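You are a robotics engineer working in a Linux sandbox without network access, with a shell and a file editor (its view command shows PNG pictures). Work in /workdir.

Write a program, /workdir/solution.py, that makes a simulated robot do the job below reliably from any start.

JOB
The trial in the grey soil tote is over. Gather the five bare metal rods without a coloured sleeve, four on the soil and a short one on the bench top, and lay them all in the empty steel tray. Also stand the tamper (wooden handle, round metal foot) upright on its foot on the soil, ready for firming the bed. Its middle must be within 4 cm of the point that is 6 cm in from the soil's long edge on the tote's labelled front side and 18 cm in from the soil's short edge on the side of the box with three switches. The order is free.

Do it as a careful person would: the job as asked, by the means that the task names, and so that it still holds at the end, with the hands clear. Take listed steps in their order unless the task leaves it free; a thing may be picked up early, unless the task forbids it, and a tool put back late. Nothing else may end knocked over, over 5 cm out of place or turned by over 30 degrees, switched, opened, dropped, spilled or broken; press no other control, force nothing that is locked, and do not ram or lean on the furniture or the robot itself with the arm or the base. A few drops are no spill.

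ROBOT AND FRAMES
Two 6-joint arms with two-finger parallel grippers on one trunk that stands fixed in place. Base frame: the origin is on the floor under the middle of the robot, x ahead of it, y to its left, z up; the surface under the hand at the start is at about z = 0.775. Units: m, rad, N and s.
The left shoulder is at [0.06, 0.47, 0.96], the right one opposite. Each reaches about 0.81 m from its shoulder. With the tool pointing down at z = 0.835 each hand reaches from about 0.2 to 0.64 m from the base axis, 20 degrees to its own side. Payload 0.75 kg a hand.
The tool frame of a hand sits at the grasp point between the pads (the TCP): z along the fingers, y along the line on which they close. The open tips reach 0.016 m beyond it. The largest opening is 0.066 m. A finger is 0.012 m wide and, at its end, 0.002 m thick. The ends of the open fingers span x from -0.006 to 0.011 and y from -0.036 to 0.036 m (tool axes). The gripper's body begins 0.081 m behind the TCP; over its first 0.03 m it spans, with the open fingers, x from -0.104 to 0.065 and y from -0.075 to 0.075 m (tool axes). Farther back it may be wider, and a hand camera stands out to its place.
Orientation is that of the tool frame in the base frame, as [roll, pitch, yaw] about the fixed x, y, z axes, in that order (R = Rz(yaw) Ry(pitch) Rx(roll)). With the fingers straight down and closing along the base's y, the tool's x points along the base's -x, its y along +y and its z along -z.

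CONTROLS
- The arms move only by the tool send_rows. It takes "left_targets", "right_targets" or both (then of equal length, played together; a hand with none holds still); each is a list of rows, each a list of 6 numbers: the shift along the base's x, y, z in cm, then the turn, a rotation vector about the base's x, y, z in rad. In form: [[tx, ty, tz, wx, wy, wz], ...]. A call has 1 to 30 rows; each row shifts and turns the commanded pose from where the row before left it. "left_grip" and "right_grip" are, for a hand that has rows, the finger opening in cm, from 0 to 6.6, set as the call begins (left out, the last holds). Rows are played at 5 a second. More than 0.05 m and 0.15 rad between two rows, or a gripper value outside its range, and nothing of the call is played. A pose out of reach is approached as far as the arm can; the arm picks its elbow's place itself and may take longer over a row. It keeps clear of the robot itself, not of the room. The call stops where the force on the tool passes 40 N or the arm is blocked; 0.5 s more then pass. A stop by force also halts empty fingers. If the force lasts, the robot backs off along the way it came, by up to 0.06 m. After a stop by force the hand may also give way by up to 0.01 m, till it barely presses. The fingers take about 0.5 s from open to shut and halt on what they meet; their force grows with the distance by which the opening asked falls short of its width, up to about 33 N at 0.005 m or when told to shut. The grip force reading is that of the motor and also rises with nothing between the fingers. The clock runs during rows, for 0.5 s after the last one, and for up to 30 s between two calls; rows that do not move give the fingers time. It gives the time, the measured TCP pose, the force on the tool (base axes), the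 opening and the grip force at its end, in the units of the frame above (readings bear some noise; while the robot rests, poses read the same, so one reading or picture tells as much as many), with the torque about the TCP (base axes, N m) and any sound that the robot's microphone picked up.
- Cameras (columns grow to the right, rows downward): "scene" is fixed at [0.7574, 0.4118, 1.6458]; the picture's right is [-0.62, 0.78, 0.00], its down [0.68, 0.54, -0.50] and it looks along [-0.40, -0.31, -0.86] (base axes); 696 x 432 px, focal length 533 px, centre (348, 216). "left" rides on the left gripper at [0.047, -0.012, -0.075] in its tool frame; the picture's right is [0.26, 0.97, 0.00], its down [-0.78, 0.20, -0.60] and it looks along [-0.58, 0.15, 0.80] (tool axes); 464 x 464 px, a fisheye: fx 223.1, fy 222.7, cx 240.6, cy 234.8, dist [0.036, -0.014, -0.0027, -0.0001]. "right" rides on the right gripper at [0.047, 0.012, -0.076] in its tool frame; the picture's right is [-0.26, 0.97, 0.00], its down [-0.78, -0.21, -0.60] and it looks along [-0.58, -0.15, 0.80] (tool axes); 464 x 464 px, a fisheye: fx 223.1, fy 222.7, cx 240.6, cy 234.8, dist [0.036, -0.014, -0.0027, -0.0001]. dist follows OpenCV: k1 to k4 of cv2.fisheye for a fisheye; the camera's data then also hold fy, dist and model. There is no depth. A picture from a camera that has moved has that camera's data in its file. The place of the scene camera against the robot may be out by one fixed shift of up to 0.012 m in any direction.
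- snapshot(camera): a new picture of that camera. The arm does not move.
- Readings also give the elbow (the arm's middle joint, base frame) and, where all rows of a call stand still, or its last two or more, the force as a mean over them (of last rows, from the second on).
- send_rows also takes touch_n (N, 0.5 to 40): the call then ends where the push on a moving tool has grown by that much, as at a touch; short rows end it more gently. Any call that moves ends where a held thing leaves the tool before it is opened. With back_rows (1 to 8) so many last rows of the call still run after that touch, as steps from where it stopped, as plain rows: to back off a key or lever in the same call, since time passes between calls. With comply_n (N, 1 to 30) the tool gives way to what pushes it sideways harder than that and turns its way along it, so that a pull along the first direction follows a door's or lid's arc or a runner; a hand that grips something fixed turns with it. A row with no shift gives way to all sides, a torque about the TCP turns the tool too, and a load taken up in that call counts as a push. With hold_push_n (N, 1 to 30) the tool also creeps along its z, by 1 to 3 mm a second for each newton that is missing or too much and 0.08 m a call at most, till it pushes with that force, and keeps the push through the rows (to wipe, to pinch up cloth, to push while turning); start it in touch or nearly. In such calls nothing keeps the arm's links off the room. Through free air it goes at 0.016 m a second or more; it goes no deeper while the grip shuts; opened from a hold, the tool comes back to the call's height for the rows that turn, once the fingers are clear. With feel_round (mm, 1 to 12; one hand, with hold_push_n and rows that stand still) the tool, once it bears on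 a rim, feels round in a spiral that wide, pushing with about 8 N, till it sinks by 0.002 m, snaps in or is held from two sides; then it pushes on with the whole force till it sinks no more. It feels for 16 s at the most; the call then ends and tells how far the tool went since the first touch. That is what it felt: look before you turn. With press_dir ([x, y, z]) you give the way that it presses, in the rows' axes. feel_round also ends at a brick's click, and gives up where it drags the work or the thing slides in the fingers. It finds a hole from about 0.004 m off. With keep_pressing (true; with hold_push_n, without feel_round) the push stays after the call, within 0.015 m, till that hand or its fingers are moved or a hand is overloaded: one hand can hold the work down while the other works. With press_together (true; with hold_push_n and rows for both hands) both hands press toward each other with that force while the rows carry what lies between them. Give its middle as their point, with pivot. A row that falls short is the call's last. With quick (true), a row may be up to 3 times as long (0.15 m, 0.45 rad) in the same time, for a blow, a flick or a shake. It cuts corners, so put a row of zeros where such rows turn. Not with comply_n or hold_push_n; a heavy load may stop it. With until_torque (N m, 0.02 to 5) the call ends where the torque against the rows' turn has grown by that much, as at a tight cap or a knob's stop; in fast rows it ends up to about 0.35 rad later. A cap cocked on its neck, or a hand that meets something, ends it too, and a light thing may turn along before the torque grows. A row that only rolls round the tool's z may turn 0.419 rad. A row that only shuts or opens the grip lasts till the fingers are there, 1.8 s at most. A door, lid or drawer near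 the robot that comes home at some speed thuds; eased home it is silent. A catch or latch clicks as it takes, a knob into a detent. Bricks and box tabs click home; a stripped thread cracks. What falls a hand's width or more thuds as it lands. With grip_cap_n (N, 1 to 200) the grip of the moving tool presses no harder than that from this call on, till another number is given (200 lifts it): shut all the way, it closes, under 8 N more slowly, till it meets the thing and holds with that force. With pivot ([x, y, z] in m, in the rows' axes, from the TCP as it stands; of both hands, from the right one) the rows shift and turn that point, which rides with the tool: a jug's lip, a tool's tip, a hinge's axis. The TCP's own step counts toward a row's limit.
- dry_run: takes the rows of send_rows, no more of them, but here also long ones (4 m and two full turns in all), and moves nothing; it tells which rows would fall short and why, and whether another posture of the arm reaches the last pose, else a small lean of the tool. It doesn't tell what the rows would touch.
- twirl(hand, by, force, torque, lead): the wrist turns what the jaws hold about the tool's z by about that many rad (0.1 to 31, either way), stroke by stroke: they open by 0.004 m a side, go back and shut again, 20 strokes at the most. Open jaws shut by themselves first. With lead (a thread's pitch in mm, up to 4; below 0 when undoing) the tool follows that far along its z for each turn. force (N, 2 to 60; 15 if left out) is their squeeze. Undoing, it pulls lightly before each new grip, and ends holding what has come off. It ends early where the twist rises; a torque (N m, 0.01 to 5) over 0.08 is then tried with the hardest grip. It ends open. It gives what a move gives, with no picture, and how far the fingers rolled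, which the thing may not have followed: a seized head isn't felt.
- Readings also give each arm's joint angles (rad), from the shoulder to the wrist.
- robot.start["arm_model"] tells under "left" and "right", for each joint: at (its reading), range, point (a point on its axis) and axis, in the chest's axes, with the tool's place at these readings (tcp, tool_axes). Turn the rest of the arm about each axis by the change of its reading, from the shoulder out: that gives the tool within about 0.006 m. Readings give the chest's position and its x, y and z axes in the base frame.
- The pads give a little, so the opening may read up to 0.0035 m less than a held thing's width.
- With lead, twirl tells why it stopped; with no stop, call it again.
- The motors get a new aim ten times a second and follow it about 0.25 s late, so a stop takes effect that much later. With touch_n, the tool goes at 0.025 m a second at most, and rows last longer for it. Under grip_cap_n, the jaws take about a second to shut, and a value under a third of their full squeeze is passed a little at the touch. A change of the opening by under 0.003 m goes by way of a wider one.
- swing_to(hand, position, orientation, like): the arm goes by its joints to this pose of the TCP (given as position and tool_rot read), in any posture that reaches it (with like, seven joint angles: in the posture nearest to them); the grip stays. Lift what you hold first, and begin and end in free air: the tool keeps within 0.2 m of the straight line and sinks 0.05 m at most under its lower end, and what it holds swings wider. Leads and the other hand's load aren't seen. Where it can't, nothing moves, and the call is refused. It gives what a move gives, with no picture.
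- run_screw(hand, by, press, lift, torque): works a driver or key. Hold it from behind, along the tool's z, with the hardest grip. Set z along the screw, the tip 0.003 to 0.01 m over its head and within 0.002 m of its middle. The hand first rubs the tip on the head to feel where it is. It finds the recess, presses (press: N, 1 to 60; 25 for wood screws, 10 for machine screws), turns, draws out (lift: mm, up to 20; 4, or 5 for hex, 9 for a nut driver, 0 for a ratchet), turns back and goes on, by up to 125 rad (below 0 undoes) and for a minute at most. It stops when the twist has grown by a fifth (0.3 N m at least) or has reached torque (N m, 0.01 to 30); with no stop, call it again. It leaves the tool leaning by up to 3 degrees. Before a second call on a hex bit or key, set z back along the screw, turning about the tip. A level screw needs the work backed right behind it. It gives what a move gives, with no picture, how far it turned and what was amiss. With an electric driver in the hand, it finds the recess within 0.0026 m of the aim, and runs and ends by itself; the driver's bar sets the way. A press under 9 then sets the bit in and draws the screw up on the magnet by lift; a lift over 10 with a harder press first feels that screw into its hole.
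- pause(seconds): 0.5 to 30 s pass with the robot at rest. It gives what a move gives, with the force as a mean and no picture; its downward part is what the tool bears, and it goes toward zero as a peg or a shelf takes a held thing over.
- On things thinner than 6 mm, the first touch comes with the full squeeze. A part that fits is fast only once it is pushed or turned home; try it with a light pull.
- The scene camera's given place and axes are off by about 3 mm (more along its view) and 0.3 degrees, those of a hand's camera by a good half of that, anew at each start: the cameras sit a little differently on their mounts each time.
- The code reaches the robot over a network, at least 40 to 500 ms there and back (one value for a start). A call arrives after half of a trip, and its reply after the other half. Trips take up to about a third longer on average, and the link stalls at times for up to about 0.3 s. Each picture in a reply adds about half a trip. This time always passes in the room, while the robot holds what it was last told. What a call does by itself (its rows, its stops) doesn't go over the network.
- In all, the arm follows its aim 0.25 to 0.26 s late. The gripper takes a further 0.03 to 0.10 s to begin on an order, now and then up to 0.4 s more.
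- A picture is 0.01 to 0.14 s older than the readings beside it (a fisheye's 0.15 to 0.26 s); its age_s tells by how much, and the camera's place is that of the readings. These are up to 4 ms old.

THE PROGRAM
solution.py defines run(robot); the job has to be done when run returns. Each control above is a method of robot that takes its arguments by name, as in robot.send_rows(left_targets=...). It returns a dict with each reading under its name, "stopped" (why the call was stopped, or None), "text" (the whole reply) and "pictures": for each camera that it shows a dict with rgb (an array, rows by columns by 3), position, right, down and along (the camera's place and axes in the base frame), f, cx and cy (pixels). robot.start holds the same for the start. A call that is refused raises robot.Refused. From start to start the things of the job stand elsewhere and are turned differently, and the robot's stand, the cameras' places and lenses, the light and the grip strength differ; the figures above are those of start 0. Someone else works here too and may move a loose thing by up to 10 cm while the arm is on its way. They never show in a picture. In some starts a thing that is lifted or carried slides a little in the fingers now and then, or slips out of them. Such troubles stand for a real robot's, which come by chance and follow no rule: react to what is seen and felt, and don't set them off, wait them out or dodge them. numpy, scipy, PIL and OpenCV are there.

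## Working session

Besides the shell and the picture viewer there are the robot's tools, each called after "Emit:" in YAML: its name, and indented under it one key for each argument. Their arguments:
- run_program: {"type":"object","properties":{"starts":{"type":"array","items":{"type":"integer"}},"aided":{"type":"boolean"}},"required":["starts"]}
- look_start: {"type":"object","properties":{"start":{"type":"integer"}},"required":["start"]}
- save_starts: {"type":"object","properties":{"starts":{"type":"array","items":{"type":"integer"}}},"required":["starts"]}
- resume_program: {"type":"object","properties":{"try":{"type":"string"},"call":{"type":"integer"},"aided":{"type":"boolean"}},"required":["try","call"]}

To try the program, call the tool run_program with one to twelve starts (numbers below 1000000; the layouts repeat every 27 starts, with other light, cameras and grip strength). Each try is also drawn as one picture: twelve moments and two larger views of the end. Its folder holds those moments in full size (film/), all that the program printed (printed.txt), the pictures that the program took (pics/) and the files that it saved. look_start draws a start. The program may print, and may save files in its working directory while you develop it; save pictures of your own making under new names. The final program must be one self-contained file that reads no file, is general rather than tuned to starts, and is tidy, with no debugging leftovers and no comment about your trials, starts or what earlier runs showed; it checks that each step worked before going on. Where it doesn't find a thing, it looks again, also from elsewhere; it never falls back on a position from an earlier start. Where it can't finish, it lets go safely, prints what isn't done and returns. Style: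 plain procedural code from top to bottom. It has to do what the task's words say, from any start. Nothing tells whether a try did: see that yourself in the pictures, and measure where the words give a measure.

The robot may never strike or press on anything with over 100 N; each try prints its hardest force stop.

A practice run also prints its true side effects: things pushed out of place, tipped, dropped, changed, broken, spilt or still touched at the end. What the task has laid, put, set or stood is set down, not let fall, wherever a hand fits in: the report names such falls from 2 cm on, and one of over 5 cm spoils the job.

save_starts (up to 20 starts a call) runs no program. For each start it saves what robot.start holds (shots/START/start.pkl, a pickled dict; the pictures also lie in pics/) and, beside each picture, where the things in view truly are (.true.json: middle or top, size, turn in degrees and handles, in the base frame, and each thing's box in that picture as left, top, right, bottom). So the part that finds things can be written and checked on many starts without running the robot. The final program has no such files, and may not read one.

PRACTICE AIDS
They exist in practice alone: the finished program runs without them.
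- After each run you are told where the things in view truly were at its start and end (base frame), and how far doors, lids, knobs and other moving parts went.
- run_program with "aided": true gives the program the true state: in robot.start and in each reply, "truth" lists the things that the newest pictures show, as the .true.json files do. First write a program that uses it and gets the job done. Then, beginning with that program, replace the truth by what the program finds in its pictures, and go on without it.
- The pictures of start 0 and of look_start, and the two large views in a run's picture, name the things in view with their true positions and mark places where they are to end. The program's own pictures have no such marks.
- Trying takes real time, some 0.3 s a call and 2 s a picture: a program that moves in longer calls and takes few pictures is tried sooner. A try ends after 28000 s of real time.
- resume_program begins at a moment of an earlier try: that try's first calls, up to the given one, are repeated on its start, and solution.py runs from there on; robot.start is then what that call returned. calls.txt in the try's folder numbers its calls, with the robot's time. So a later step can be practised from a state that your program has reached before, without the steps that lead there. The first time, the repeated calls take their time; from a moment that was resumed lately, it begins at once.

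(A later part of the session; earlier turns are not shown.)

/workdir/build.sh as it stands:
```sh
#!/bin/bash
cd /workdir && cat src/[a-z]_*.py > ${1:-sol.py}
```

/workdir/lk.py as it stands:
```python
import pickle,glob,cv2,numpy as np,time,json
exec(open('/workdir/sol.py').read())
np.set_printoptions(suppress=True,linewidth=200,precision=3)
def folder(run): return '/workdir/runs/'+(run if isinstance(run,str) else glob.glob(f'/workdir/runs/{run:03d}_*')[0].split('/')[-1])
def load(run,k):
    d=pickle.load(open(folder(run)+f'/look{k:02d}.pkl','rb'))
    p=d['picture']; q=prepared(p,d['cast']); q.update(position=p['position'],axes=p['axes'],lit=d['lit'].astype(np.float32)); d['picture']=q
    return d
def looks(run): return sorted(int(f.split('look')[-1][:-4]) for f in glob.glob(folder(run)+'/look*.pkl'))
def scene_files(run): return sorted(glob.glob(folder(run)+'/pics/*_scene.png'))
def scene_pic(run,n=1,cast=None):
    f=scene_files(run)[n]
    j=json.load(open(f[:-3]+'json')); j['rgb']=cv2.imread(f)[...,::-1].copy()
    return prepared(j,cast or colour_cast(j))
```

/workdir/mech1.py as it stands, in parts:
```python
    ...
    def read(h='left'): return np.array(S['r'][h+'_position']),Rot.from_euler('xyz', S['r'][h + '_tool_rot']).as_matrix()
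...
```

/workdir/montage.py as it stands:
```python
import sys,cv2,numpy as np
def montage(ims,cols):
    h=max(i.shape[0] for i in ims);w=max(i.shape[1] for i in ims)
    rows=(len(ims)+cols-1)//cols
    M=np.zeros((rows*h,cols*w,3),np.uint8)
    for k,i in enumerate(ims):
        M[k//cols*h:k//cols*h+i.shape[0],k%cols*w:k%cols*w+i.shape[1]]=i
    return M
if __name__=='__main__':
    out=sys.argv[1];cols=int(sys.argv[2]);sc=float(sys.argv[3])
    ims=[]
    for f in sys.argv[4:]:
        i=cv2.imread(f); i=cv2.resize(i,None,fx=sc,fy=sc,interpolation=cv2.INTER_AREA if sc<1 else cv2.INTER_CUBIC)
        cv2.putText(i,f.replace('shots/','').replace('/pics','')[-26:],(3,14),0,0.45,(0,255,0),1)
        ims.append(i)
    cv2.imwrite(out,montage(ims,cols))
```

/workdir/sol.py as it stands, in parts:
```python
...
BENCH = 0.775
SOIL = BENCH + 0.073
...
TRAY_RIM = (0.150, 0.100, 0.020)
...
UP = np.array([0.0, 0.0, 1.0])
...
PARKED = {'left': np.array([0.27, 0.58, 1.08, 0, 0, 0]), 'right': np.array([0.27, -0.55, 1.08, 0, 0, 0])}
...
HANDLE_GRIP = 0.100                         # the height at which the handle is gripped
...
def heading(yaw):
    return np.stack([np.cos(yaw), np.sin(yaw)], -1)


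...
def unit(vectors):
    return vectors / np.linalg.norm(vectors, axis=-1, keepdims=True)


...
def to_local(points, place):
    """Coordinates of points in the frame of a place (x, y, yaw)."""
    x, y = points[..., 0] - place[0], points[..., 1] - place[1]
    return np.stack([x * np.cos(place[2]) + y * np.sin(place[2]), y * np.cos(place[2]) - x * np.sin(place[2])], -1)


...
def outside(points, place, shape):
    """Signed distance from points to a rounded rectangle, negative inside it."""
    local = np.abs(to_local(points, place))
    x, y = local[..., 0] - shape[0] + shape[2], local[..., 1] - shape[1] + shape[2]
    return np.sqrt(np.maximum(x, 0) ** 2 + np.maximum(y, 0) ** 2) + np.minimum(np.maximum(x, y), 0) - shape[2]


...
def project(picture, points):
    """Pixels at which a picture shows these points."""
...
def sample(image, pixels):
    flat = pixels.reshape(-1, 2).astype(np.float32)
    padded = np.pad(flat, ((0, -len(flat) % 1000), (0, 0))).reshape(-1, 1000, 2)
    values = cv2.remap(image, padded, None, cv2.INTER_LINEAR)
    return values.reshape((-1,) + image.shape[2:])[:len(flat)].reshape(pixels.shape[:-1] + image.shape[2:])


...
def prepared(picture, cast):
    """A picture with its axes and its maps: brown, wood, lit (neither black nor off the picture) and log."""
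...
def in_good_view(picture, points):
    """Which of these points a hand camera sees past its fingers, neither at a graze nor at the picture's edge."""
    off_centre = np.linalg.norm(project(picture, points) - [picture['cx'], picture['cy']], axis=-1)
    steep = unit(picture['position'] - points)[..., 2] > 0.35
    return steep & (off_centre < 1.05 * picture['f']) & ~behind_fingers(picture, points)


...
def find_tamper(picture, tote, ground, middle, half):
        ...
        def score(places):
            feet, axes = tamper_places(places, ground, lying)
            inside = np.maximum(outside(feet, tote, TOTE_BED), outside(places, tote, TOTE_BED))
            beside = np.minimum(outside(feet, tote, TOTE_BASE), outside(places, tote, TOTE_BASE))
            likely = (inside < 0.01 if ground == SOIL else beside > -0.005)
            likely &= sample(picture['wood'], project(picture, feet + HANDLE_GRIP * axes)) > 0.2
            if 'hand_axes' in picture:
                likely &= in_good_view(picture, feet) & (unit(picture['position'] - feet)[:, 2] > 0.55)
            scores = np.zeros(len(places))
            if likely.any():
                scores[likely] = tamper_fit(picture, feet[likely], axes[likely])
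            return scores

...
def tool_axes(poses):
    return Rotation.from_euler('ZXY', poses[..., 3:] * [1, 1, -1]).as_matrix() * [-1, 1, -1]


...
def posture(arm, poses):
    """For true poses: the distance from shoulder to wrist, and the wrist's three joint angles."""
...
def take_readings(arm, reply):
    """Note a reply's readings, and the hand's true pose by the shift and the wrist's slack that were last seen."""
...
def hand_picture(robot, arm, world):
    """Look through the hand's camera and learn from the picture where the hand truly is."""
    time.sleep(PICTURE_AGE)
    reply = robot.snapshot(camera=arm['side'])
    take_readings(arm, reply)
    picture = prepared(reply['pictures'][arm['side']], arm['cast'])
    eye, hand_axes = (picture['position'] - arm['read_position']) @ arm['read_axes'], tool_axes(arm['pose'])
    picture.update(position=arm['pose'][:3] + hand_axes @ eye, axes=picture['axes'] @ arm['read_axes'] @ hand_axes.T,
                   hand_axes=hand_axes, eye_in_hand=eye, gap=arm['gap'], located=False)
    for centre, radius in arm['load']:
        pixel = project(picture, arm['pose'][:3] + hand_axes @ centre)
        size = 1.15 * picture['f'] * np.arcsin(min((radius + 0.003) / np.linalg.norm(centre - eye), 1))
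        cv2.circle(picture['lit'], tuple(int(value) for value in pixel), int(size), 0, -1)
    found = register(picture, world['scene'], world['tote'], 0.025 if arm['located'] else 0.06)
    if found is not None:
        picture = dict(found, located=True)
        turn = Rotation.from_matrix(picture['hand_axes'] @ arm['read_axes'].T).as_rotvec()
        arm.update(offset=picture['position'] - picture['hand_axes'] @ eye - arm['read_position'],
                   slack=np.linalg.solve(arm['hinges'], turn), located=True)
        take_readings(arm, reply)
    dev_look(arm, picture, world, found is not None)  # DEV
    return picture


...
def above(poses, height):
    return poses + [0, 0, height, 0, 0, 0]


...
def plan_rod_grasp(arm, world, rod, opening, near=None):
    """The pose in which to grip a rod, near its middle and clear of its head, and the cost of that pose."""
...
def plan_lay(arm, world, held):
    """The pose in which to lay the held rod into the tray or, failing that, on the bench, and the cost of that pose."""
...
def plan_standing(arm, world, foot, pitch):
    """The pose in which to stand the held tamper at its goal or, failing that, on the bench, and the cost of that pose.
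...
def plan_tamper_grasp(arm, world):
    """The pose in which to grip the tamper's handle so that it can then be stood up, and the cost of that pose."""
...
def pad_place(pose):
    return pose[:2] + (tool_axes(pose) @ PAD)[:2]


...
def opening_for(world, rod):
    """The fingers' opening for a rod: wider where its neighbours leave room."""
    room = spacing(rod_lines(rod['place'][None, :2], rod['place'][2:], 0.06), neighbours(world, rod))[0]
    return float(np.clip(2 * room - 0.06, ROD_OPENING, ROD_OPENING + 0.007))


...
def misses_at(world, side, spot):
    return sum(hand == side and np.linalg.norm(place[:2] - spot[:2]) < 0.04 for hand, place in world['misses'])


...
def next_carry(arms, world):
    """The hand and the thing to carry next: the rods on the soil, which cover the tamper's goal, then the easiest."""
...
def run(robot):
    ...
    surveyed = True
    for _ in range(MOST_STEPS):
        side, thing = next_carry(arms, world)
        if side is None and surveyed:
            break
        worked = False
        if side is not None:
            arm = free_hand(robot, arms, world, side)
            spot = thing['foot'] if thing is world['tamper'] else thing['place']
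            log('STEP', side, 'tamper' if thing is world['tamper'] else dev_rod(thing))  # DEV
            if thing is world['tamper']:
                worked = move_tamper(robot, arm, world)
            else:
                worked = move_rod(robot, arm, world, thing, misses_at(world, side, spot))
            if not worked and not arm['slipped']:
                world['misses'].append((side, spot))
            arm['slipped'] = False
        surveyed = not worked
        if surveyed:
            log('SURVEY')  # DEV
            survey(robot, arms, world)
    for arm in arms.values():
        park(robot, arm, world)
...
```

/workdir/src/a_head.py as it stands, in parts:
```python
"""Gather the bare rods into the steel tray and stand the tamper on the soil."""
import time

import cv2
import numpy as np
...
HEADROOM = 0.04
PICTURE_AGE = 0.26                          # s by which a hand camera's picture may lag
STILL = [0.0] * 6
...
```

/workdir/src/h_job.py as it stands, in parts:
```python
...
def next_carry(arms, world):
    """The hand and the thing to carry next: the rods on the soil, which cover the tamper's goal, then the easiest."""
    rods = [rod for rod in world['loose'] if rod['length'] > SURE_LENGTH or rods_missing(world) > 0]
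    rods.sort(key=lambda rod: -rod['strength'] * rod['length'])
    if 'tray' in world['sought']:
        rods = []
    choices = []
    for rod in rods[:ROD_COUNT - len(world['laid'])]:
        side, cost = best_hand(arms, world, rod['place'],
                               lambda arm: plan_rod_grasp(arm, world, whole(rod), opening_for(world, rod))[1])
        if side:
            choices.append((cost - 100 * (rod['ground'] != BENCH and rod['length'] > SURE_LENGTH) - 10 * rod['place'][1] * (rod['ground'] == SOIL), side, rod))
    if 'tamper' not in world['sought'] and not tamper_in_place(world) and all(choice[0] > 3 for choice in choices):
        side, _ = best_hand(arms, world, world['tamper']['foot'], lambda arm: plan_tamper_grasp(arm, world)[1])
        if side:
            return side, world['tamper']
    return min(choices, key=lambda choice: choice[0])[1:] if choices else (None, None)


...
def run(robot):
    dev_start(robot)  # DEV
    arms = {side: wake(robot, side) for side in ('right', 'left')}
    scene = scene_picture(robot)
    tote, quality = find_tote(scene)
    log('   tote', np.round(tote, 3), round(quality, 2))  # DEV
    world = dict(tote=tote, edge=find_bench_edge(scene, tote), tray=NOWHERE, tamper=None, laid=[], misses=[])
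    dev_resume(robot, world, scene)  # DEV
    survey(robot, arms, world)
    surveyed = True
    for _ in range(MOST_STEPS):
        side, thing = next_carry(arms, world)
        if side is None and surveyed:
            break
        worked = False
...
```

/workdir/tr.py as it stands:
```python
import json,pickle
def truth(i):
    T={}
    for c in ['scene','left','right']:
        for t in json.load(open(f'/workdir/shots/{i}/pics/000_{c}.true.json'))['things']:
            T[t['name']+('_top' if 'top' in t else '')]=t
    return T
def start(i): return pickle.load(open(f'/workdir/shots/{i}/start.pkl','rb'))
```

```bash
cd /workdir && python3 - <<'EOF'
s=open('src/d_rods.py').read()
s=s.replace("""            likely &= sample(picture['wood'], project(picture, feet + HANDLE_GRIP * axes)) > 0.2
            if 'hand_axes' in picture:
                likely &= in_good_view(picture, feet) & (unit(picture['position'] - feet)[:, 2] > 0.55)
""","""            grips = feet + HANDLE_GRIP * axes
            likely &= sample(picture['wood'], project(picture, grips)) > 0.2
            if 'hand_axes' in picture:
                likely &= in_good_view(picture, grips) & (np.linalg.norm(grips - picture['position'], axis=1) < 0.5)
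""")
open('src/d_rods.py','w').write(s)
s=open('src/h_job.py').read()
s=s.replace("np.linalg.norm(place[:2] - spot[:2]) < 0.04","np.linalg.norm(place[:2] - spot[:2]) < 0.025")
s=s.replace("""            spot = thing['foot'] if thing is world['tamper'] else thing['place']
""","""            spot, laid = thing['foot' if thing is world['tamper'] else 'place'], len(world['laid'])
""").replace("if not worked and not arm['slipped']:","if not worked and not arm['slipped'] and len(world['laid']) == laid:")
open('src/h_job.py','w').write(s)
EOF
./build.sh
cat > t_plan.py <<'EOF'
import sys,time
import numpy as np
from tr import *
exec(open('sol.py').read())
np.set_printoptions(suppress=True,linewidth=200,precision=2)
def mk(side): return dict(side=side,wrist_offset=np.zeros(3),load=[],pose=PARKED[side].copy())
def mkworld(i):
    T=truth(i); b=np.array(T['bottom metal rod']['centre']); tote=np.array([b[0]+0.114,b[1]-0.013,0])
    loose=[dict(name=n,place=np.r_[T[n+' metal rod']['centre'][:2],np.radians(T[n+' metal rod']['yaw']+90)],length=L,ground=SOIL if n!='short' else BENCH,ends_seen=[1,1],strength=1) for n,L in (('top',.128),('thick',.129),('long',.146),('bottom',.136),('short',.112))]
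    return dict(tote=tote,edge=np.array([tote[0]-0.54,0,0]),tray=np.r_[T['steel tray']['centre'][:2],np.radians(T['steel tray']['yaw'])],tamper=dict(foot=np.r_[T['soil tamper']['centre'][:2],BENCH],axis=UP,ground=BENCH,lying=False),laid=[],loose=loose,misses=[],sought=set())
if __name__=='__main__':
  for i in map(int,sys.argv[1:]):
    world=mkworld(i); arms={s:mk(s) for s in ('left','right')}; o=''; t0=time.time()
    for _ in range(8):
        side,th=next_carry(arms,world)
        if side is None: break
        arm=arms[side]
        if th is world['tamper']:
            g,c=plan_tamper_grasp(arm,world); foot=(th['foot']-g[:3])@tool_axes(g); world['tamper']=None
            s,c2=plan_standing(arm,world,foot,g[5]); f=s[:3]+tool_axes(s)@foot
            world['tamper']=dict(foot=f,axis=UP,ground=f[2],lying=False)
            o+=' | TAM %s p%.1f c%.1f L%.3f>%.3f %s'%(side[0],g[5],c,posture(arm,above(g,.05))[0],posture(arm,above(s,.07))[0],'' if f[2]>0.8 else f)
        else:
            g,c=plan_rod_grasp(arm,world,th,opening_for(world,th)); world['loose']=[r for r in world['loose'] if r is not th]
            held=dict(length=th['length'],pitch=g[5],shift=(pad_place(g)-th['place'][:2])@heading(g[3]))
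            l,c2=plan_lay(arm,world,held); m=pad_place(l)-held['shift']*heading(l[3])
            intray=outside(m,world['tray'],TRAY_RIM)<0
            world['laid' if intray else 'loose'].append(dict(th,place=np.r_[m,l[3]]))
            o+=' | %s %s c%.1f'%(th['name'][:3],side[0],c)+(' r%.2f p%.2f L%.3f'%(g[4],g[5],posture(arm,g)[0]) if th['name']=='short' else '')+' >%d y%d c%.1f'%(1000*to_local(m,world['tray'])[0],np.degrees(l[3]),c2)+('' if intray else ' BENCH%s'%m)
    print(i,o,'%.0fs'%(time.time()-t0),flush=True)
EOF
(python3 t_plan.py $(seq 0 2 26) > o1 &  python3 t_plan.py $(seq 1 2 26) > o2; wait); sort -n o1 o2
```

```text
0  | top l c0.2 >-89 y19 c0.2 | thi l c0.4 >-40 y19 c0.4 | lon l c0.6 >9 y20 c0.6 | bot l c0.9 >55 y20 c0.9 | sho l c0.6 r-0.27 p0.30 L0.562 >99 y19 c1.2 | TAM l p0.5 c0.1 L0.549>0.562  7s
1  | top l c0.1 >90 y-79 c0.2 | thi l c0.2 >40 y-79 c0.4 | lon l c0.4 >-10 y-79 c0.6 | bot l c0.5 >-60 y-78 c0.7 | sho l c0.4 r-0.18 p0.00 L0.567 >-100 y-79 c1.6 | TAM l p0.6 c0.2 L0.552>0.525  7s
2  | top l c0.6 >95 y16 c0.1 | thi l c0.7 >44 y-164 c0.7 | lon l c1.0 >-5 y-163 c1.0 | bot l c1.5 >-55 y-163 c1.1 | sho l c0.4 r-0.18 p0.30 L0.563 >-100 y16 c1.1 | TAM l p0.6 c0.4 L0.467>0.568  7s
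3  | top l c0.6 >-90 y-71 c0.1 | thi l c0.7 >-39 y-70 c0.3 | lon l c1.0 >10 y-71 c0.6 | bot l c1.5 >60 y-70 c0.8 | sho l c0.4 r-0.18 p0.30 L0.563 >99 y-71 c1.3 | TAM l p0.6 c0.3 L0.505>0.568  7s
4  | top l c0.2 >-89 y-80 c0.2 | thi l c0.4 >-40 y-80 c0.3 | lon l c0.6 >9 y-80 c0.6 | bot l c0.9 >54 y-80 c1.1 | sho l c0.6 r-0.27 p0.30 L0.562 >99 y-80 c1.1 | TAM l p0.5 c0.1 L0.535>0.563  7s
5  | top l c0.2 >-89 y4 c0.2 | thi l c0.4 >-40 y4 c0.3 | lon l c0.6 >10 y5 c0.6 | bot l c0.9 >60 y5 c0.8 | sho l c0.6 r-0.27 p0.30 L0.562 >99 y5 c1.4 | TAM l p0.5 c0.1 L0.547>0.563  7s
6  | top l c0.6 >89 y-99 c0.2 | thi l c0.7 >40 y-99 c0.4 | lon l c1.0 >-9 y-100 c0.7 | bot l c1.5 >-59 y-100 c0.9 | sho l c0.4 r-0.18 p0.30 L0.563 >-99 y-100 c1.4 | TAM l p0.6 c0.2 L0.523>0.568  7s
7  | top l c0.1 >90 y4 c0.2 | thi l c0.2 >39 y4 c0.3 | lon l c0.4 >-10 y-175 c1.0 | bot l c0.5 >-59 y-175 c1.1 | sho l c0.2 r-0.09 p0.20 L0.560 >-100 y5 c1.3 | TAM l p0.4 c0.1 L0.559>0.564  7s
8  | top l c0.2 >-90 y-5 c0.2 | thi l c0.4 >-40 y-185 c0.9 | lon l c0.6 >9 y-186 c1.1 | bot l c0.9 >60 y-185 c1.2 | sho l c0.6 r-0.27 p0.30 L0.562 >99 y-6 c1.3 | TAM l p0.8 c0.5 L0.568>0.522  7s
9  | top l c0.1 >-90 y14 c0.2 | thi l c0.2 >-39 y15 c0.3 | lon l c0.4 >10 y14 c0.7 | bot l c0.5 >60 y-165 c1.0 | sho l c0.2 r-0.09 p0.20 L0.560 >100 y15 c1.4 | TAM l p0.6 c0.2 L0.564>0.525  7s
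10  | top l c0.2 >-90 y-97 c0.2 | thi l c0.4 >-39 y-97 c0.3 | lon l c0.6 >9 y-97 c0.6 | bot l c0.9 >60 y-96 c0.8 | sho l c0.6 r-0.27 p0.25 L0.564 >99 y-97 c1.4 | TAM l p1.1 c0.9 L0.565>0.478  8s
11  | top l c0.2 >25 y11 c0.5 | thi l c0.4 >90 y11 c0.1 | lon l c0.6 >-25 y11 c0.6 | bot l c0.9 >-75 y11 c0.8 | sho l c1.5 r-0.45 p0.05 L0.565 >60 y11 c1.7 | TAM l p0.8 c0.5 L0.564>0.522  8s
12  | top l c0.2 >90 y1 c0.2 | thi l c0.4 >39 y1 c0.4 | lon l c0.6 >-9 y-178 c1.0 | bot l c0.9 >-60 y-178 c1.1 | sho l c0.9 r-0.36 p0.20 L0.557 >-100 y2 c1.3 | TAM l p0.8 c0.4 L0.567>0.521  7s
13  | top l c0.2 >-79 y32 c0.3 | thi l c0.4 >-30 y31 c0.4 | lon l c0.6 >14 y31 c0.7 | bot l c0.9 >64 y-148 c1.0 | sho l c2.0 r-0.36 p0.00 L0.582 >104 y-148 c1.9 | TAM l p0.5 c0.1 L0.470>0.562  11s
14  | top l c0.2 >90 y-84 c0.2 | thi l c0.4 >40 y-85 c0.3 | lon l c0.6 >-10 y-85 c0.6 | bot l c0.9 >-60 y-85 c0.8 | sho l c0.6 r-0.27 p0.30 L0.562 >-95 y-85 c2.4 | TAM l p0.5 c0.1 L0.502>0.562  8s
15  | top l c0.1 >90 y22 c0.2 | thi l c0.2 >40 y22 c0.4 | lon l c0.4 >-9 y21 c0.6 | bot l c0.5 >-60 y22 c0.8 | sho l c0.2 r-0.09 p0.20 L0.560 >-100 y21 c1.4 | TAM l p0.4 c0.1 L0.518>0.564  7s
16  | top l c0.2 >-89 y0 c0.2 | thi l c0.4 >-39 y0 c0.3 | lon l c0.6 >10 y0 c0.9 | bot l c0.9 >60 y0 c1.0 | sho l c0.6 r-0.27 p0.30 L0.562 >99 y0 c1.3 | TAM l p0.5 c0.1 L0.527>0.563  7s
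17  | top l c0.1 >-90 y-15 c0.2 | thi l c0.2 >-39 y-16 c0.4 | lon l c0.4 >50 y-15 c0.8 | bot l c0.5 >95 y-15 c0.9 | sho l c0.7 r-0.36 p-0.05 L0.545 >5 y-15 c0.5 | TAM l p0.6 c0.2 L0.552>0.525  8s
18  | top l c0.2 >-89 y-12 c0.3 | thi l c0.4 >-39 y-13 c0.3 | lon l c0.6 >9 y-13 c0.5 | bot l c0.9 >60 y-13 c0.7 | sho l c0.6 r-0.27 p0.30 L0.562 >100 y-13 c1.3 | TAM l p0.6 c0.2 L0.547>0.543  8s
19  | top l c0.1 >89 y-60 c0.1 | thi l c0.2 >39 y-61 c0.3 | lon l c0.4 >-10 y-60 c0.5 | bot l c0.5 >-60 y-60 c0.7 | sho l c0.4 r-0.27 p-0.05 L0.559 >-99 y-60 c1.3 | TAM l p0.5 c0.1 L0.553>0.544  7s
20  | top l c0.6 >90 y-72 c0.1 | thi l c0.7 >40 y-72 c0.3 | lon l c1.0 >-9 y-72 c0.6 | bot l c1.5 >-59 y-72 c0.8 | sho l c0.4 r-0.18 p0.30 L0.563 >-99 y-72 c1.3 | TAM l p0.7 c0.3 L0.549>0.549  7s
21  | top l c0.1 >90 y1 c0.2 | thi l c0.2 >39 y1 c0.4 | lon l c0.4 >-9 y1 c0.6 | bot l c0.5 >-59 y1 c0.7 | sho l c0.2 r-0.09 p0.20 L0.560 >-100 y2 c1.3 | TAM l p0.4 c0.1 L0.476>0.564  8s
22  | top l c0.2 >-90 y9 c0.2 | thi l c0.4 >-40 y9 c0.3 | lon l c0.6 >5 y9 c0.7 | bot l c0.9 >55 y-170 c1.0 | sho l c0.6 r-0.27 p0.30 L0.562 >100 y8 c1.1 | TAM l p0.5 c0.1 L0.496>0.563  7s
23  | top l c0.1 >-69 y8 c0.4 | thi l c0.2 >-20 y7 c0.5 | lon l c0.4 >30 y7 c0.6 | bot l c0.5 >80 y8 c0.8 | sho l c1.2 r-0.18 p-0.60 L0.564 >-105 y8 c1.4 | TAM l p0.4 c0.1 L0.479>0.564  10s
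24  | top l c0.6 >-90 y-77 c0.1 | thi l c0.7 >-40 y-78 c0.3 | lon l c1.0 >9 y-77 c0.6 | bot l c1.5 >55 y-77 c0.9 | sho l c0.4 r-0.18 p0.30 L0.563 >99 y-77 c1.2 | TAM l p0.9 c0.7 L0.571>0.531  7s
25  | top l c0.2 >90 y-6 c0.2 | thi l c0.4 >39 y-5 c0.3 | lon l c0.6 >-9 y-5 c0.7 | bot l c0.9 >-59 y-5 c0.8 | sho l c0.6 r-0.27 p0.30 L0.562 >-100 y-5 c1.3 | TAM l p0.5 c0.1 L0.551>0.563  7s
26  | top l c0.2 >90 y23 c0.2 | thi l c0.4 >39 y23 c0.4 | lon l c0.6 >-9 y-157 c0.8 | bot l c0.9 >-59 y-157 c1.0 | sho l c0.6 r-0.27 p0.30 L0.562 >-100 y23 c1.4 | TAM l p0.8 c0.5 L0.567>0.522  7s
```

```bash
cd /workdir && sed -i 's/all(choice\[0\] > 3 for choice in choices)/all(choice[0] > 1 for choice in choices)/' src/h_job.py && ./build.sh solution.py && ./build.sh && grep -n " 203.3 s\| 208.3 s" runs/011_start16/calls.txt; grep -n " 231.5 s\| 236.1 s" runs/011_start14/calls.txt; grep -n " 46.2 s\| 50.2 s" runs/010_start4/calls.txt
```

```text
106:106 203.3 s send_rows
107:107 208.3 s send_rows
108:108 208.3 s snapshot
119:119 231.5 s send_rows
120:120 236.1 s send_rows
21:21 46.2 s send_rows
22:22 50.2 s send_rows
```

Emit:
resume_program:
  try: "011_start16"
  call: 107
  aided: true

```text
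start 16: the program crashed; ended at 211 s after 5 calls; force stops 0; side effects: tamper tipped; tamper was dropped, not set down; soil tamper was let fall 5 cm into its place; picture: runs/012_start16/film.png
truly, at the start (base frame, m): top metal rod middle [0.622, 0.255, 0.856], turned -87.0 degrees; steel tray top [0.371, 0.259, 0.778], turned -90.0 degrees; thick metal rod middle [0.625, 0.201, 0.857], turned -92.0 degrees; long metal rod middle [0.63, 0.14, 0.858], turned -86.0 degrees; bottom metal rod middle [0.626, 0.107, 0.857], turned -91.0 degrees; short metal rod middle [0.394, -0.067, 0.785], turned -90.0 degrees; soil tamper middle [0.245, -0.101, 0.842], turned -175.0 degrees; near soil patch top [0.605, 0.21, 0.848], turned -90.0 degrees; steel tray middle [0.371, 0.259, 0.787], turned -90.0 degrees
truly, at the end (base frame, m): top metal rod middle [0.375, 0.376, 0.789], turned -92.0 degrees; steel tray top [0.37, 0.252, 0.778], turned -90.0 degrees; thick metal rod middle [0.369, 0.325, 0.791], turned -93.0 degrees; long metal rod middle [0.371, 0.272, 0.79], turned 89.0 degrees; bottom metal rod middle [0.371, 0.214, 0.789], turned 91.0 degrees; short metal rod middle [0.394, -0.067, 0.785], turned -90.0 degrees; soil tamper middle [0.222, -0.2, 0.801], turned 166.0 degrees; near soil patch top [0.605, 0.21, 0.848], turned -90.0 degrees
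Traceback (most recent call last):
  File "solution.py", line 1408, in run
    dev_resume(robot, world, scene)  # DEV
    ~~~~~~~~~~^^^^^^^^^^^^^^^^^^^^^
  File "solution.py", line 1467, in dev_resume
    see_tray(world, scene)  # DEV
    ~~~~~~~~^^^^^^^^^^^^^^
  File "solution.py", line 1042, in see_tray
    for rod in world['laid'] + [rod for rod in world['loose'] if rod['ground'] == TRAY_FLOOR]:
                                               ~~~~~^^^^^^^^^
KeyError: 'loose'
```

```bash
cd /workdir && sed -i "s/tamper=None, laid=\[\], misses=\[\])/tamper=None, loose=[], laid=[], misses=[])/" src/h_job.py && ./build.sh solution.py && ./build.sh
```

```text
(no output)
```

Emit:
resume_program:
  try: "011_start16"
  call: 107
  aided: true

```text
start 16: the program crashed; ended at 225 s after 8 calls; force stops 0; side effects: tamper tipped; tamper was dropped, not set down; soil tamper was let fall 5 cm into its place; picture: runs/013_start16/film.png
truly, at the start (base frame, m): top metal rod middle [0.622, 0.255, 0.856], turned -87.0 degrees; steel tray top [0.371, 0.259, 0.778], turned -90.0 degrees; thick metal rod middle [0.625, 0.201, 0.857], turned -92.0 degrees; long metal rod middle [0.63, 0.14, 0.858], turned -86.0 degrees; bottom metal rod middle [0.626, 0.107, 0.857], turned -91.0 degrees; short metal rod middle [0.394, -0.067, 0.785], turned -90.0 degrees; soil tamper middle [0.245, -0.101, 0.842], turned -175.0 degrees; near soil patch top [0.605, 0.21, 0.848], turned -90.0 degrees; steel tray middle [0.371, 0.259, 0.787], turned -90.0 degrees
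truly, at the end (base frame, m): top metal rod middle [0.375, 0.376, 0.789], turned -92.0 degrees; steel tray top [0.37, 0.252, 0.778], turned -90.0 degrees; thick metal rod middle [0.369, 0.325, 0.791], turned -93.0 degrees; long metal rod middle [0.371, 0.272, 0.79], turned 89.0 degrees; bottom metal rod middle [0.371, 0.214, 0.789], turned 91.0 degrees; short metal rod middle [0.394, -0.067, 0.785], turned -90.0 degrees; soil tamper middle [0.222, -0.2, 0.801], turned 166.0 degrees; near soil patch top [0.605, 0.21, 0.848], turned -90.0 degrees; steel tray middle [0.37, 0.252, 0.787], turned -90.0 degrees
Traceback (most recent call last):
  File "solution.py", line 1423, in run
    worked = move_rod(robot, arm, world, thing, misses_at(world, side, spot))
  File "solution.py", line 1260, in move_rod
    held = pick_rod(robot, arm, world, rod, misses)
  File "solution.py", line 1230, in pick_rod
    seen = see_rod_again(robot, arm, world, rod, grasp)
  File "solution.py", line 1215, in see_rod_again
    picture = hand_picture(robot, arm, world)
  File "solution.py", line 741, in hand_picture
    take_readings(arm, reply)
    ~~~~~~~~~~~~~^^^^^^^^^^^^
  File "solution.py", line 618, in take_readings
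    position = np.array(reply[side + '_position'], float)
                        ~~~~~^^^^^^^^^^^^^^^^^^^^
KeyError: 'left_position'
```

```bash
cd /workdir && python3 - <<'EOF'
s=open('src/f_arm.py').read()
s=s.replace("""    time.sleep(PICTURE_AGE)
    reply = robot.snapshot(camera=arm['side'])
    take_readings(arm, reply)
    picture = prepared(reply['pictures'][arm['side']], arm['cast'])
""","""    reply = robot.pause(seconds=PICTURE_AGE)
    take_readings(arm, reply)
    picture = prepared(robot.snapshot(camera=arm['side'])['pictures'][arm['side']], arm['cast'])
""")
open('src/f_arm.py','w').write(s)
s=open('src/a_head.py').read()
s=s.replace("import time\n\n","").replace("PICTURE_AGE = 0.26                          # s by which a hand camera's picture may lag","PICTURE_AGE = 0.5                           # s by which a hand camera's picture may lag")
open('src/a_head.py','w').write(s)
EOF
./build.sh solution.py && ./build.sh; python3 -m pyflakes sol.py; cat runs/013_start16/log.txt
```

```text
          TRUE top metal rod [375. 376. 789. -92.  88.]
          TRUE thick metal rod [369. 325. 791. -93.  88.]
          TRUE long metal rod [371. 272. 790.  89.  88.]
          TRUE bottom metal rod [371. 214. 789.  91.  88.]
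          TRUE short metal rod [394. -67. 785. -90.  90.]
          TRUE soil tamper [ 222. -200.  801.  166.   99.]
  209.4 r n2 [ 271 -550 1083] [0 0 0] L0.394 F [ 4 -3  8] g66.3   
  210.5 l n2 [ 271  581 1084] [1 0 1] L0.401 F [-1  1  7] g65.8   
   tote [0.741 0.096 0.   ] 0.58
   tray [0.368 0.255 1.58 ] 0.97
   tray [ 0.368  0.255 -1.562] 0.99
   tamper ([ 228. -137.  812.] [-0.13 -0.98 -0.16]) 0.775 0.56
   rod (390 -68 1 L112 w12 s0.96 yy g0.775)
   in tray ['(367 326 177 L125 w0 s0.86 yy g0.778)', '(383 273 0 L125 w0 s0.81 yy g0.778)', '(371 378 177 L125 w0 s0.79 yy g0.778)', '(374 215 0 L125 w0 s0.78 yy g0.778)'] [True, True, True, True]
STEP left (390 -68 1 L112 w12 s0.96 yy g0.775)
  224.9 l n21 [401 -61 880] [  0 -17  16] L0.562 F [-14  24  -1] g65.8   
          TRUE steel tray [370. 252. 787. -90.   0.]
python3.13: No module named pyflakes
```

Emit:
resume_program:
  try: "011_start16"
  call: 107
  aided: true

```text
start 16: the program ran to its end; ended at 339 s after 68 calls; force stops 0; side effects: tamper tipped; tamper was dropped, not set down; soil tamper was let fall 5 cm into its place; picture: runs/014_start16/film.png
truly, at the start (base frame, m): top metal rod middle [0.622, 0.255, 0.856], turned -87.0 degrees; steel tray top [0.371, 0.259, 0.778], turned -90.0 degrees; thick metal rod middle [0.625, 0.201, 0.857], turned -92.0 degrees; long metal rod middle [0.63, 0.14, 0.858], turned -86.0 degrees; bottom metal rod middle [0.626, 0.107, 0.857], turned -91.0 degrees; short metal rod middle [0.394, -0.067, 0.785], turned -90.0 degrees; soil tamper middle [0.245, -0.101, 0.842], turned -175.0 degrees; near soil patch top [0.605, 0.21, 0.848], turned -90.0 degrees; steel tray middle [0.371, 0.259, 0.787], turned -90.0 degrees
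truly, at the end (base frame, m): top metal rod middle [0.375, 0.376, 0.789], turned -92.0 degrees; steel tray top [0.37, 0.252, 0.778], turned -90.0 degrees; thick metal rod middle [0.369, 0.325, 0.791], turned -93.0 degrees; long metal rod middle [0.371, 0.272, 0.79], turned 89.0 degrees; bottom metal rod middle [0.371, 0.214, 0.789], turned 91.0 degrees; short metal rod middle [0.372, 0.161, 0.789], turned -90.0 degrees; soil tamper middle [0.222, -0.2, 0.801], turned 166.0 degrees; near soil patch top [0.605, 0.21, 0.848], turned -90.0 degrees
Not done: the tamper not stood at its place on the soil.
```

```bash
cd /workdir && tail -n +13 runs/014_start16/log.txt | cut -c1-230
```

```text
   rod (391 -68 0 L112 w12 s0.96 yy g0.775)
   in tray ['(367 326 177 L125 w0 s0.86 yy g0.778)', '(383 273 0 L125 w0 s0.81 yy g0.778)', '(371 378 177 L125 w0 s0.78 yy g0.778)', '(374 215 0 L125 w0 s0.78 yy g0.778)'] [True, True, True, True]
STEP left (391 -68 0 L112 w12 s0.96 yy g0.775)
  224.3 l n21 [400 -61 881] [  0 -17  17] L0.562 F [-12  25  -1] g65.8   
          TRUE steel tray [370. 252. 787. -90.   0.]
      look1 off [-0.5  5.7 -2. ] slack [1.3 1.7 3.4] (131, 144) 
   again ['(396 -66 180 L116 w14 s0.85 yy g0.775)']
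   grasp [ 0.393 -0.065  0.796 -0.    -0.18   0.4  ] 0.38 (396 -66 180 L116 w14 s0.96 yy g0.775)
  227.9 l n3 [394 -64 844] [  0 -10  23] L0.566 F [-12  23   1] g35.9   
  229.1 l n3 [395 -67 827] [  0 -11  23] L0.566 F [ 2 -1  6] g35.9   
  230.1 l n2 [393 -65 820] [  0 -10  23] L0.564 F [ 4 -6  4] g35.9   
  231.4 l n4 [392 -64 797] [  0 -10  23] L0.564 F [-6  9 10] g36.5   
   down [-0.9  0.3  1.6 -6.   9.6 -1.2]
  232.6 l n2 [392 -64 796] [ 0 -9 23] L0.564 F [-8 15  7] g14.6   
  234.1 l n5 [388 -57 813] [ 0 -7 21] L0.566 F [ 2 -1 -9] g14.6   
          TRUE short metal rod [389. -61. 802. -90.  89.]
  235.6 l n3 [388 -63 859] [  0 -10  21] L0.567 F [  5 -10  -7] g14.6   
          TRUE short metal rod [389. -67. 847. -90.  89.]
  239.3 l n16 [ 414  251 1015] [ 2 -1 -8] L0.504 F [ 0 -2 -9] g14.6   
          TRUE short metal rod [ 408.  247. 1009.  -94.   60.]
          TRUE soil probe [610. 550. 785.   0.   0.]
  240.4 l n2 [ 409  257 1006] [ 1 -1 -5] L0.489 F [ 19 -10   3] g14.6   
          TRUE short metal rod [ 404.  253. 1000.  -95.   63.]
      look2 off [-1.6  6.1  2.5] slack [1.2 1.6 3.4] (117, 127) 
   tray [ 0.367  0.255 -1.559] 0.75
   lay [0.365 0.165 0.797 0.012 0.    0.398] 0.85
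  245.1 l n8 [364 165 887] [-1 -1 26] L0.388 F [ 1 -2  6] g14.6   
          TRUE short metal rod [367. 161. 874. -90.  94.]
  246.1 l n2 [361 166 868] [ 0  0 23] L0.392 F [-10  11   0] g14.6   
          TRUE short metal rod [364. 163. 854. -90.  90.]
  247.4 l n4 [369 162 831] [ 1  0 23] L0.391 F [-1 -2  6] g14.6   
          TRUE short metal rod [372. 159. 816. -89.  91.]
  248.4 l n2 [366 166 826] [ 1  0 23] L0.385 F [ 2 -3  5] g14.6   
          TRUE short metal rod [369. 163. 811. -89.  91.]
  251.9 l n15 [368 164 803] [ 0 -1 24] L0.383 F [0 0 9] g14.6 HP  
          TRUE short metal rod [372. 161. 789. -90.  90.]
  254.1 l n8 [368 164 803] [ 1 -1 24] L0.383 F [ 1 -3 12] g14.6 HP  
   down [ 2.8 -0.6  6.3 -2.9 -9.  17.5]
  254.8 l n1 [368 164 803] [ 0 -1 24] L0.383 F [ 2 -2  5] g14.6   
  256.0 l n3 [366 166 802] [ 1  0 23] L0.383 F [ 2 -3  1] g34.9   
  257.5 l n5 [362 171 857] [ 1  2 21] L0.392 F [  0   2 -11] g34.9   
  259.5 l n7 [ 409  250 1034] [ 2 -1 -6] L0.505 F [-16   8  -7] g34.9   
  260.4 l n2 [ 410  253 1024] [ 0 -1 -5] L0.500 F [ 3 -2  6] g65.9   
      look3 off [-1.3  5.8  2.6] slack [1.2 1.7 3.4] (133, 141) 
   tray [ 0.367  0.255 -1.564] 0.86
   in tray ['(370 329 177 L125 w0 s0.91 yy g0.778)', '(384 275 0 L125 w0 s0.87 yy g0.778)', '(375 376 0 L125 w0 s0.83 yy g0.778)', '(372 163 0 L125 w0 s0.82 yy g0.778)', '(387 215 0 L125 w0 s0.75 yy g0.778)'] [True, True, True, Tr
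  268.1 l n11 [ 286  551 1071] [ 0 -2 -3] L0.394 F [ 8  1 -1] g65.9   
  269.1 l n2 [ 269  580 1082] [ 0 -1  0] L0.394 F [9 3 2] g65.9   
STEP right tamper
   grasp [ 0.213 -0.236  0.797 -1.7   -0.3   -0.4  ] 6.94
  274.2 r n18 [ 211 -237  902] [-98 -18 -21] L0.279 F [11  9 -2] g66.3   
      look4 off [-2.7 -4.1 -5.1] slack [-2.8  1.2  0. ] (25, 27) 
   tamper ([ 227. -136.  812.] [-0.13 -0.98 -0.16]) 0.775 0.71
  277.9 r n6 [ 215 -233  832] [-96 -17 -26] L0.247 F [4 0 7] g66.3   
  278.6 r n2 [ 215 -234  831] [-96 -17 -26] L0.247 F [3 0 6] g66.2   
  279.4 r n2 [ 215 -234  831] [-97 -17 -25] L0.247 F [2 1 7] g66.2   
  280.1 r n2 [ 215 -234  831] [-97 -17 -25] L0.247 F [ 2 -1  6] g66.2   
  280.9 r n2 [ 215 -234  831] [-97 -17 -25] L0.247 F [2 0 7] g66.2   
  281.6 r n5 [ 214 -234  831] [-97 -17 -25] L0.247 F [2 1 6] g65.6   
  283.4 r n6 [ 207 -239  879] [-97 -18 -23] L0.259 F [  0  -1 -12] g65.9   
SURVEY
  284.6 r n3 [ 210 -238  902] [-98 -22 -15] L0.299 F [-9 -8 -1] g65.9   
  288.5 r n17 [ 271 -546 1079] [-2 -3 -5] L0.401 F [ -9   3 -10] g65.9   
  289.5 r n2 [ 274 -552 1079] [ 0  0 -1] L0.398 F [12 -4  9] g65.9   
   tray [ 0.368  0.255 -1.562] 0.98
   tamper ([ 228. -137.  812.] [-0.13 -0.98 -0.16]) 0.775 0.56
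   in tray ['(368 326 177 L125 w0 s0.86 yy g0.778)', '(378 274 0 L125 w0 s0.81 yy g0.778)', '(375 215 0 L125 w0 s0.79 yy g0.778)', '(371 378 177 L125 w0 s0.78 yy g0.778)', '(368 163 0 L125 w0 s0.76 yy g0.778)'] [True, True, True, 
STEP right tamper
   grasp [ 0.213 -0.236  0.797 -1.7   -0.3   -0.4  ] 7.19
  299.1 r n18 [ 211 -237  905] [-97 -16 -16] L0.292 F [12  8 -1] g65.9   
  300.3 r n3 [ 212 -236  907] [-97 -18 -23] L0.276 F [10  8 -2] g65.9   
      look5 off [-3.6 -3.3 -6.1] slack [-3.2  1.2  0.3] (41, 44) 
   tamper ([ 195. -311.  812.] [ 0.24  0.96 -0.16]) 0.775 0.6
   grasp [ 0.219 -0.214  0.791  1.325  0.    -0.4  ] 5.36
  309.2 r n28 [ 219 -217  904] [ 75  -2 -29] L0.414 F [ -7 -14  -2] g65.9   
  310.4 r n3 [ 220 -212  894] [ 77   0 -25] L0.405 F [ 8 16 -2] g65.9   
      look6 off [ 5.4 -0.9  1.5] slack [-4.1  0.7  0.7] (242, 243) 
   tamper ([ 229. -134.  812.] [-0.13 -0.98 -0.16]) 0.775 0.73
   grasp [ 0.215 -0.233  0.797 -1.7   -0.3   -0.4  ] 6.77
  320.2 r n29 [ 216 -231  911] [-98 -13 -15] L0.289 F [11  9 -1] g65.9   
  321.4 r n3 [ 213 -233  908] [-97 -18 -23] L0.268 F [10  8 -1] g65.9   
      look7 off [-3.1 -1.1 -2.6] slack [-4.2  1.8  1.5] (31, 33) 
   tamper ([ 199. -304.  812.] [ 0.14  0.98 -0.16]) 0.775 0.53
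   grasp [ 0.214 -0.206  0.791  1.425  0.    -0.4  ] 5.36
  330.9 r n30 [ 214 -208  904] [ 81  -3 -31] L0.416 F [ -6 -15  -1] g65.9   
  332.0 r n3 [ 215 -204  895] [ 82   1 -25] L0.402 F [ 8 16 -2] g65.9   
      look8 off [ 5.4 -0.6  1.8] slack [-4.2  0.8  0.8] (214, 223) 
   tamper ([ 227. -135.  812.] [-0.1  -0.98 -0.16]) 0.775 0.72
SURVEY
  337.6 r n14 [ 269 -546 1085] [-1  0  1] L0.385 F [ -8   6 -10] g65.9   
  338.6 r n2 [ 271 -550 1081] [0 0 0] L0.386 F [-6  5 -6] g65.9   
   tray [ 0.368  0.255 -1.562] 0.98
   tamper ([ 228. -139.  812.] [-0.13 -0.98 -0.16]) 0.775 0.55
   in tray ['(367 326 177 L125 w0 s0.86 yy g0.778)', '(382 273 0 L125 w0 s0.80 yy g0.778)', '(374 215 0 L125 w0 s0.79 yy g0.778)', '(371 378 177 L125 w0 s0.79 yy g0.778)', '(369 163 0 L125 w0 s0.75 yy g0.778)'] [True, True, True, 
```

```bash
cd /workdir && python3 - <<'EOF'
from tr import *
import numpy as np
m=start(0)['arm_model']['right']
for j in (m['joints'] if 'joints' in m else m.values()):
    print(j if not isinstance(j,dict) else {k:j[k] for k in ('at','range') if k in j})
for a in (2.2,2.3,2.44): print(a,np.sqrt(.306**2+.09+2*.306*.3*np.cos(a)))
EOF
python3 - <<'EOF'
import sys; sys.path.insert(0,'/workdir')
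from lk import *
from montage import montage
cv2.imwrite('/workdir/v/a.png',montage([load('014_start16',k)['picture']['rgb'][...,::-1] for k in (4,5,6)],3))
EOF
```

```text
[1.09397, 0.61244, 0.0, 0.59254, 0.00175, 1.95075, 1.09118]
[[-3.05433, 3.05433], [-1.81514, 1.22173], [0.0, 0.0], [0.03491, 3.10669], [-3.05433, 3.05433], [-1.8326, 2.19911], [-3.05433, 3.05433]]
[[0.06, -0.47, -0.0481], [0.06, -0.47, 0.0], [0.06, -0.47, 0.0], [0.1615, -0.2735, 0.2112], [0.2472, -0.1076, 0.2828], [0.2901, -0.0246, 0.3186], [0.2893, -0.0258, 0.2138]]
[[0.0, 0.0, 1.0], [-0.8884, 0.459, 0.0], [0.0, 0.0, 0.0], [-0.8884, 0.459, 0.0], [0.4286, 0.8296, 0.3577], [-0.8887, 0.4584, 0.0017], [-0.008, -0.0118, -0.9999]]
[False, False, False, False, False, False, False]
[0.2886, -0.027, 0.1188]
[[-1.0, -0.0026, 0.0072], [-0.0027, 0.9999, -0.0118], [-0.0072, -0.0118, -0.9999]]
2.2 0.2749312548109409
2.3 0.2476039629994324
2.44 0.20832553587719557
```

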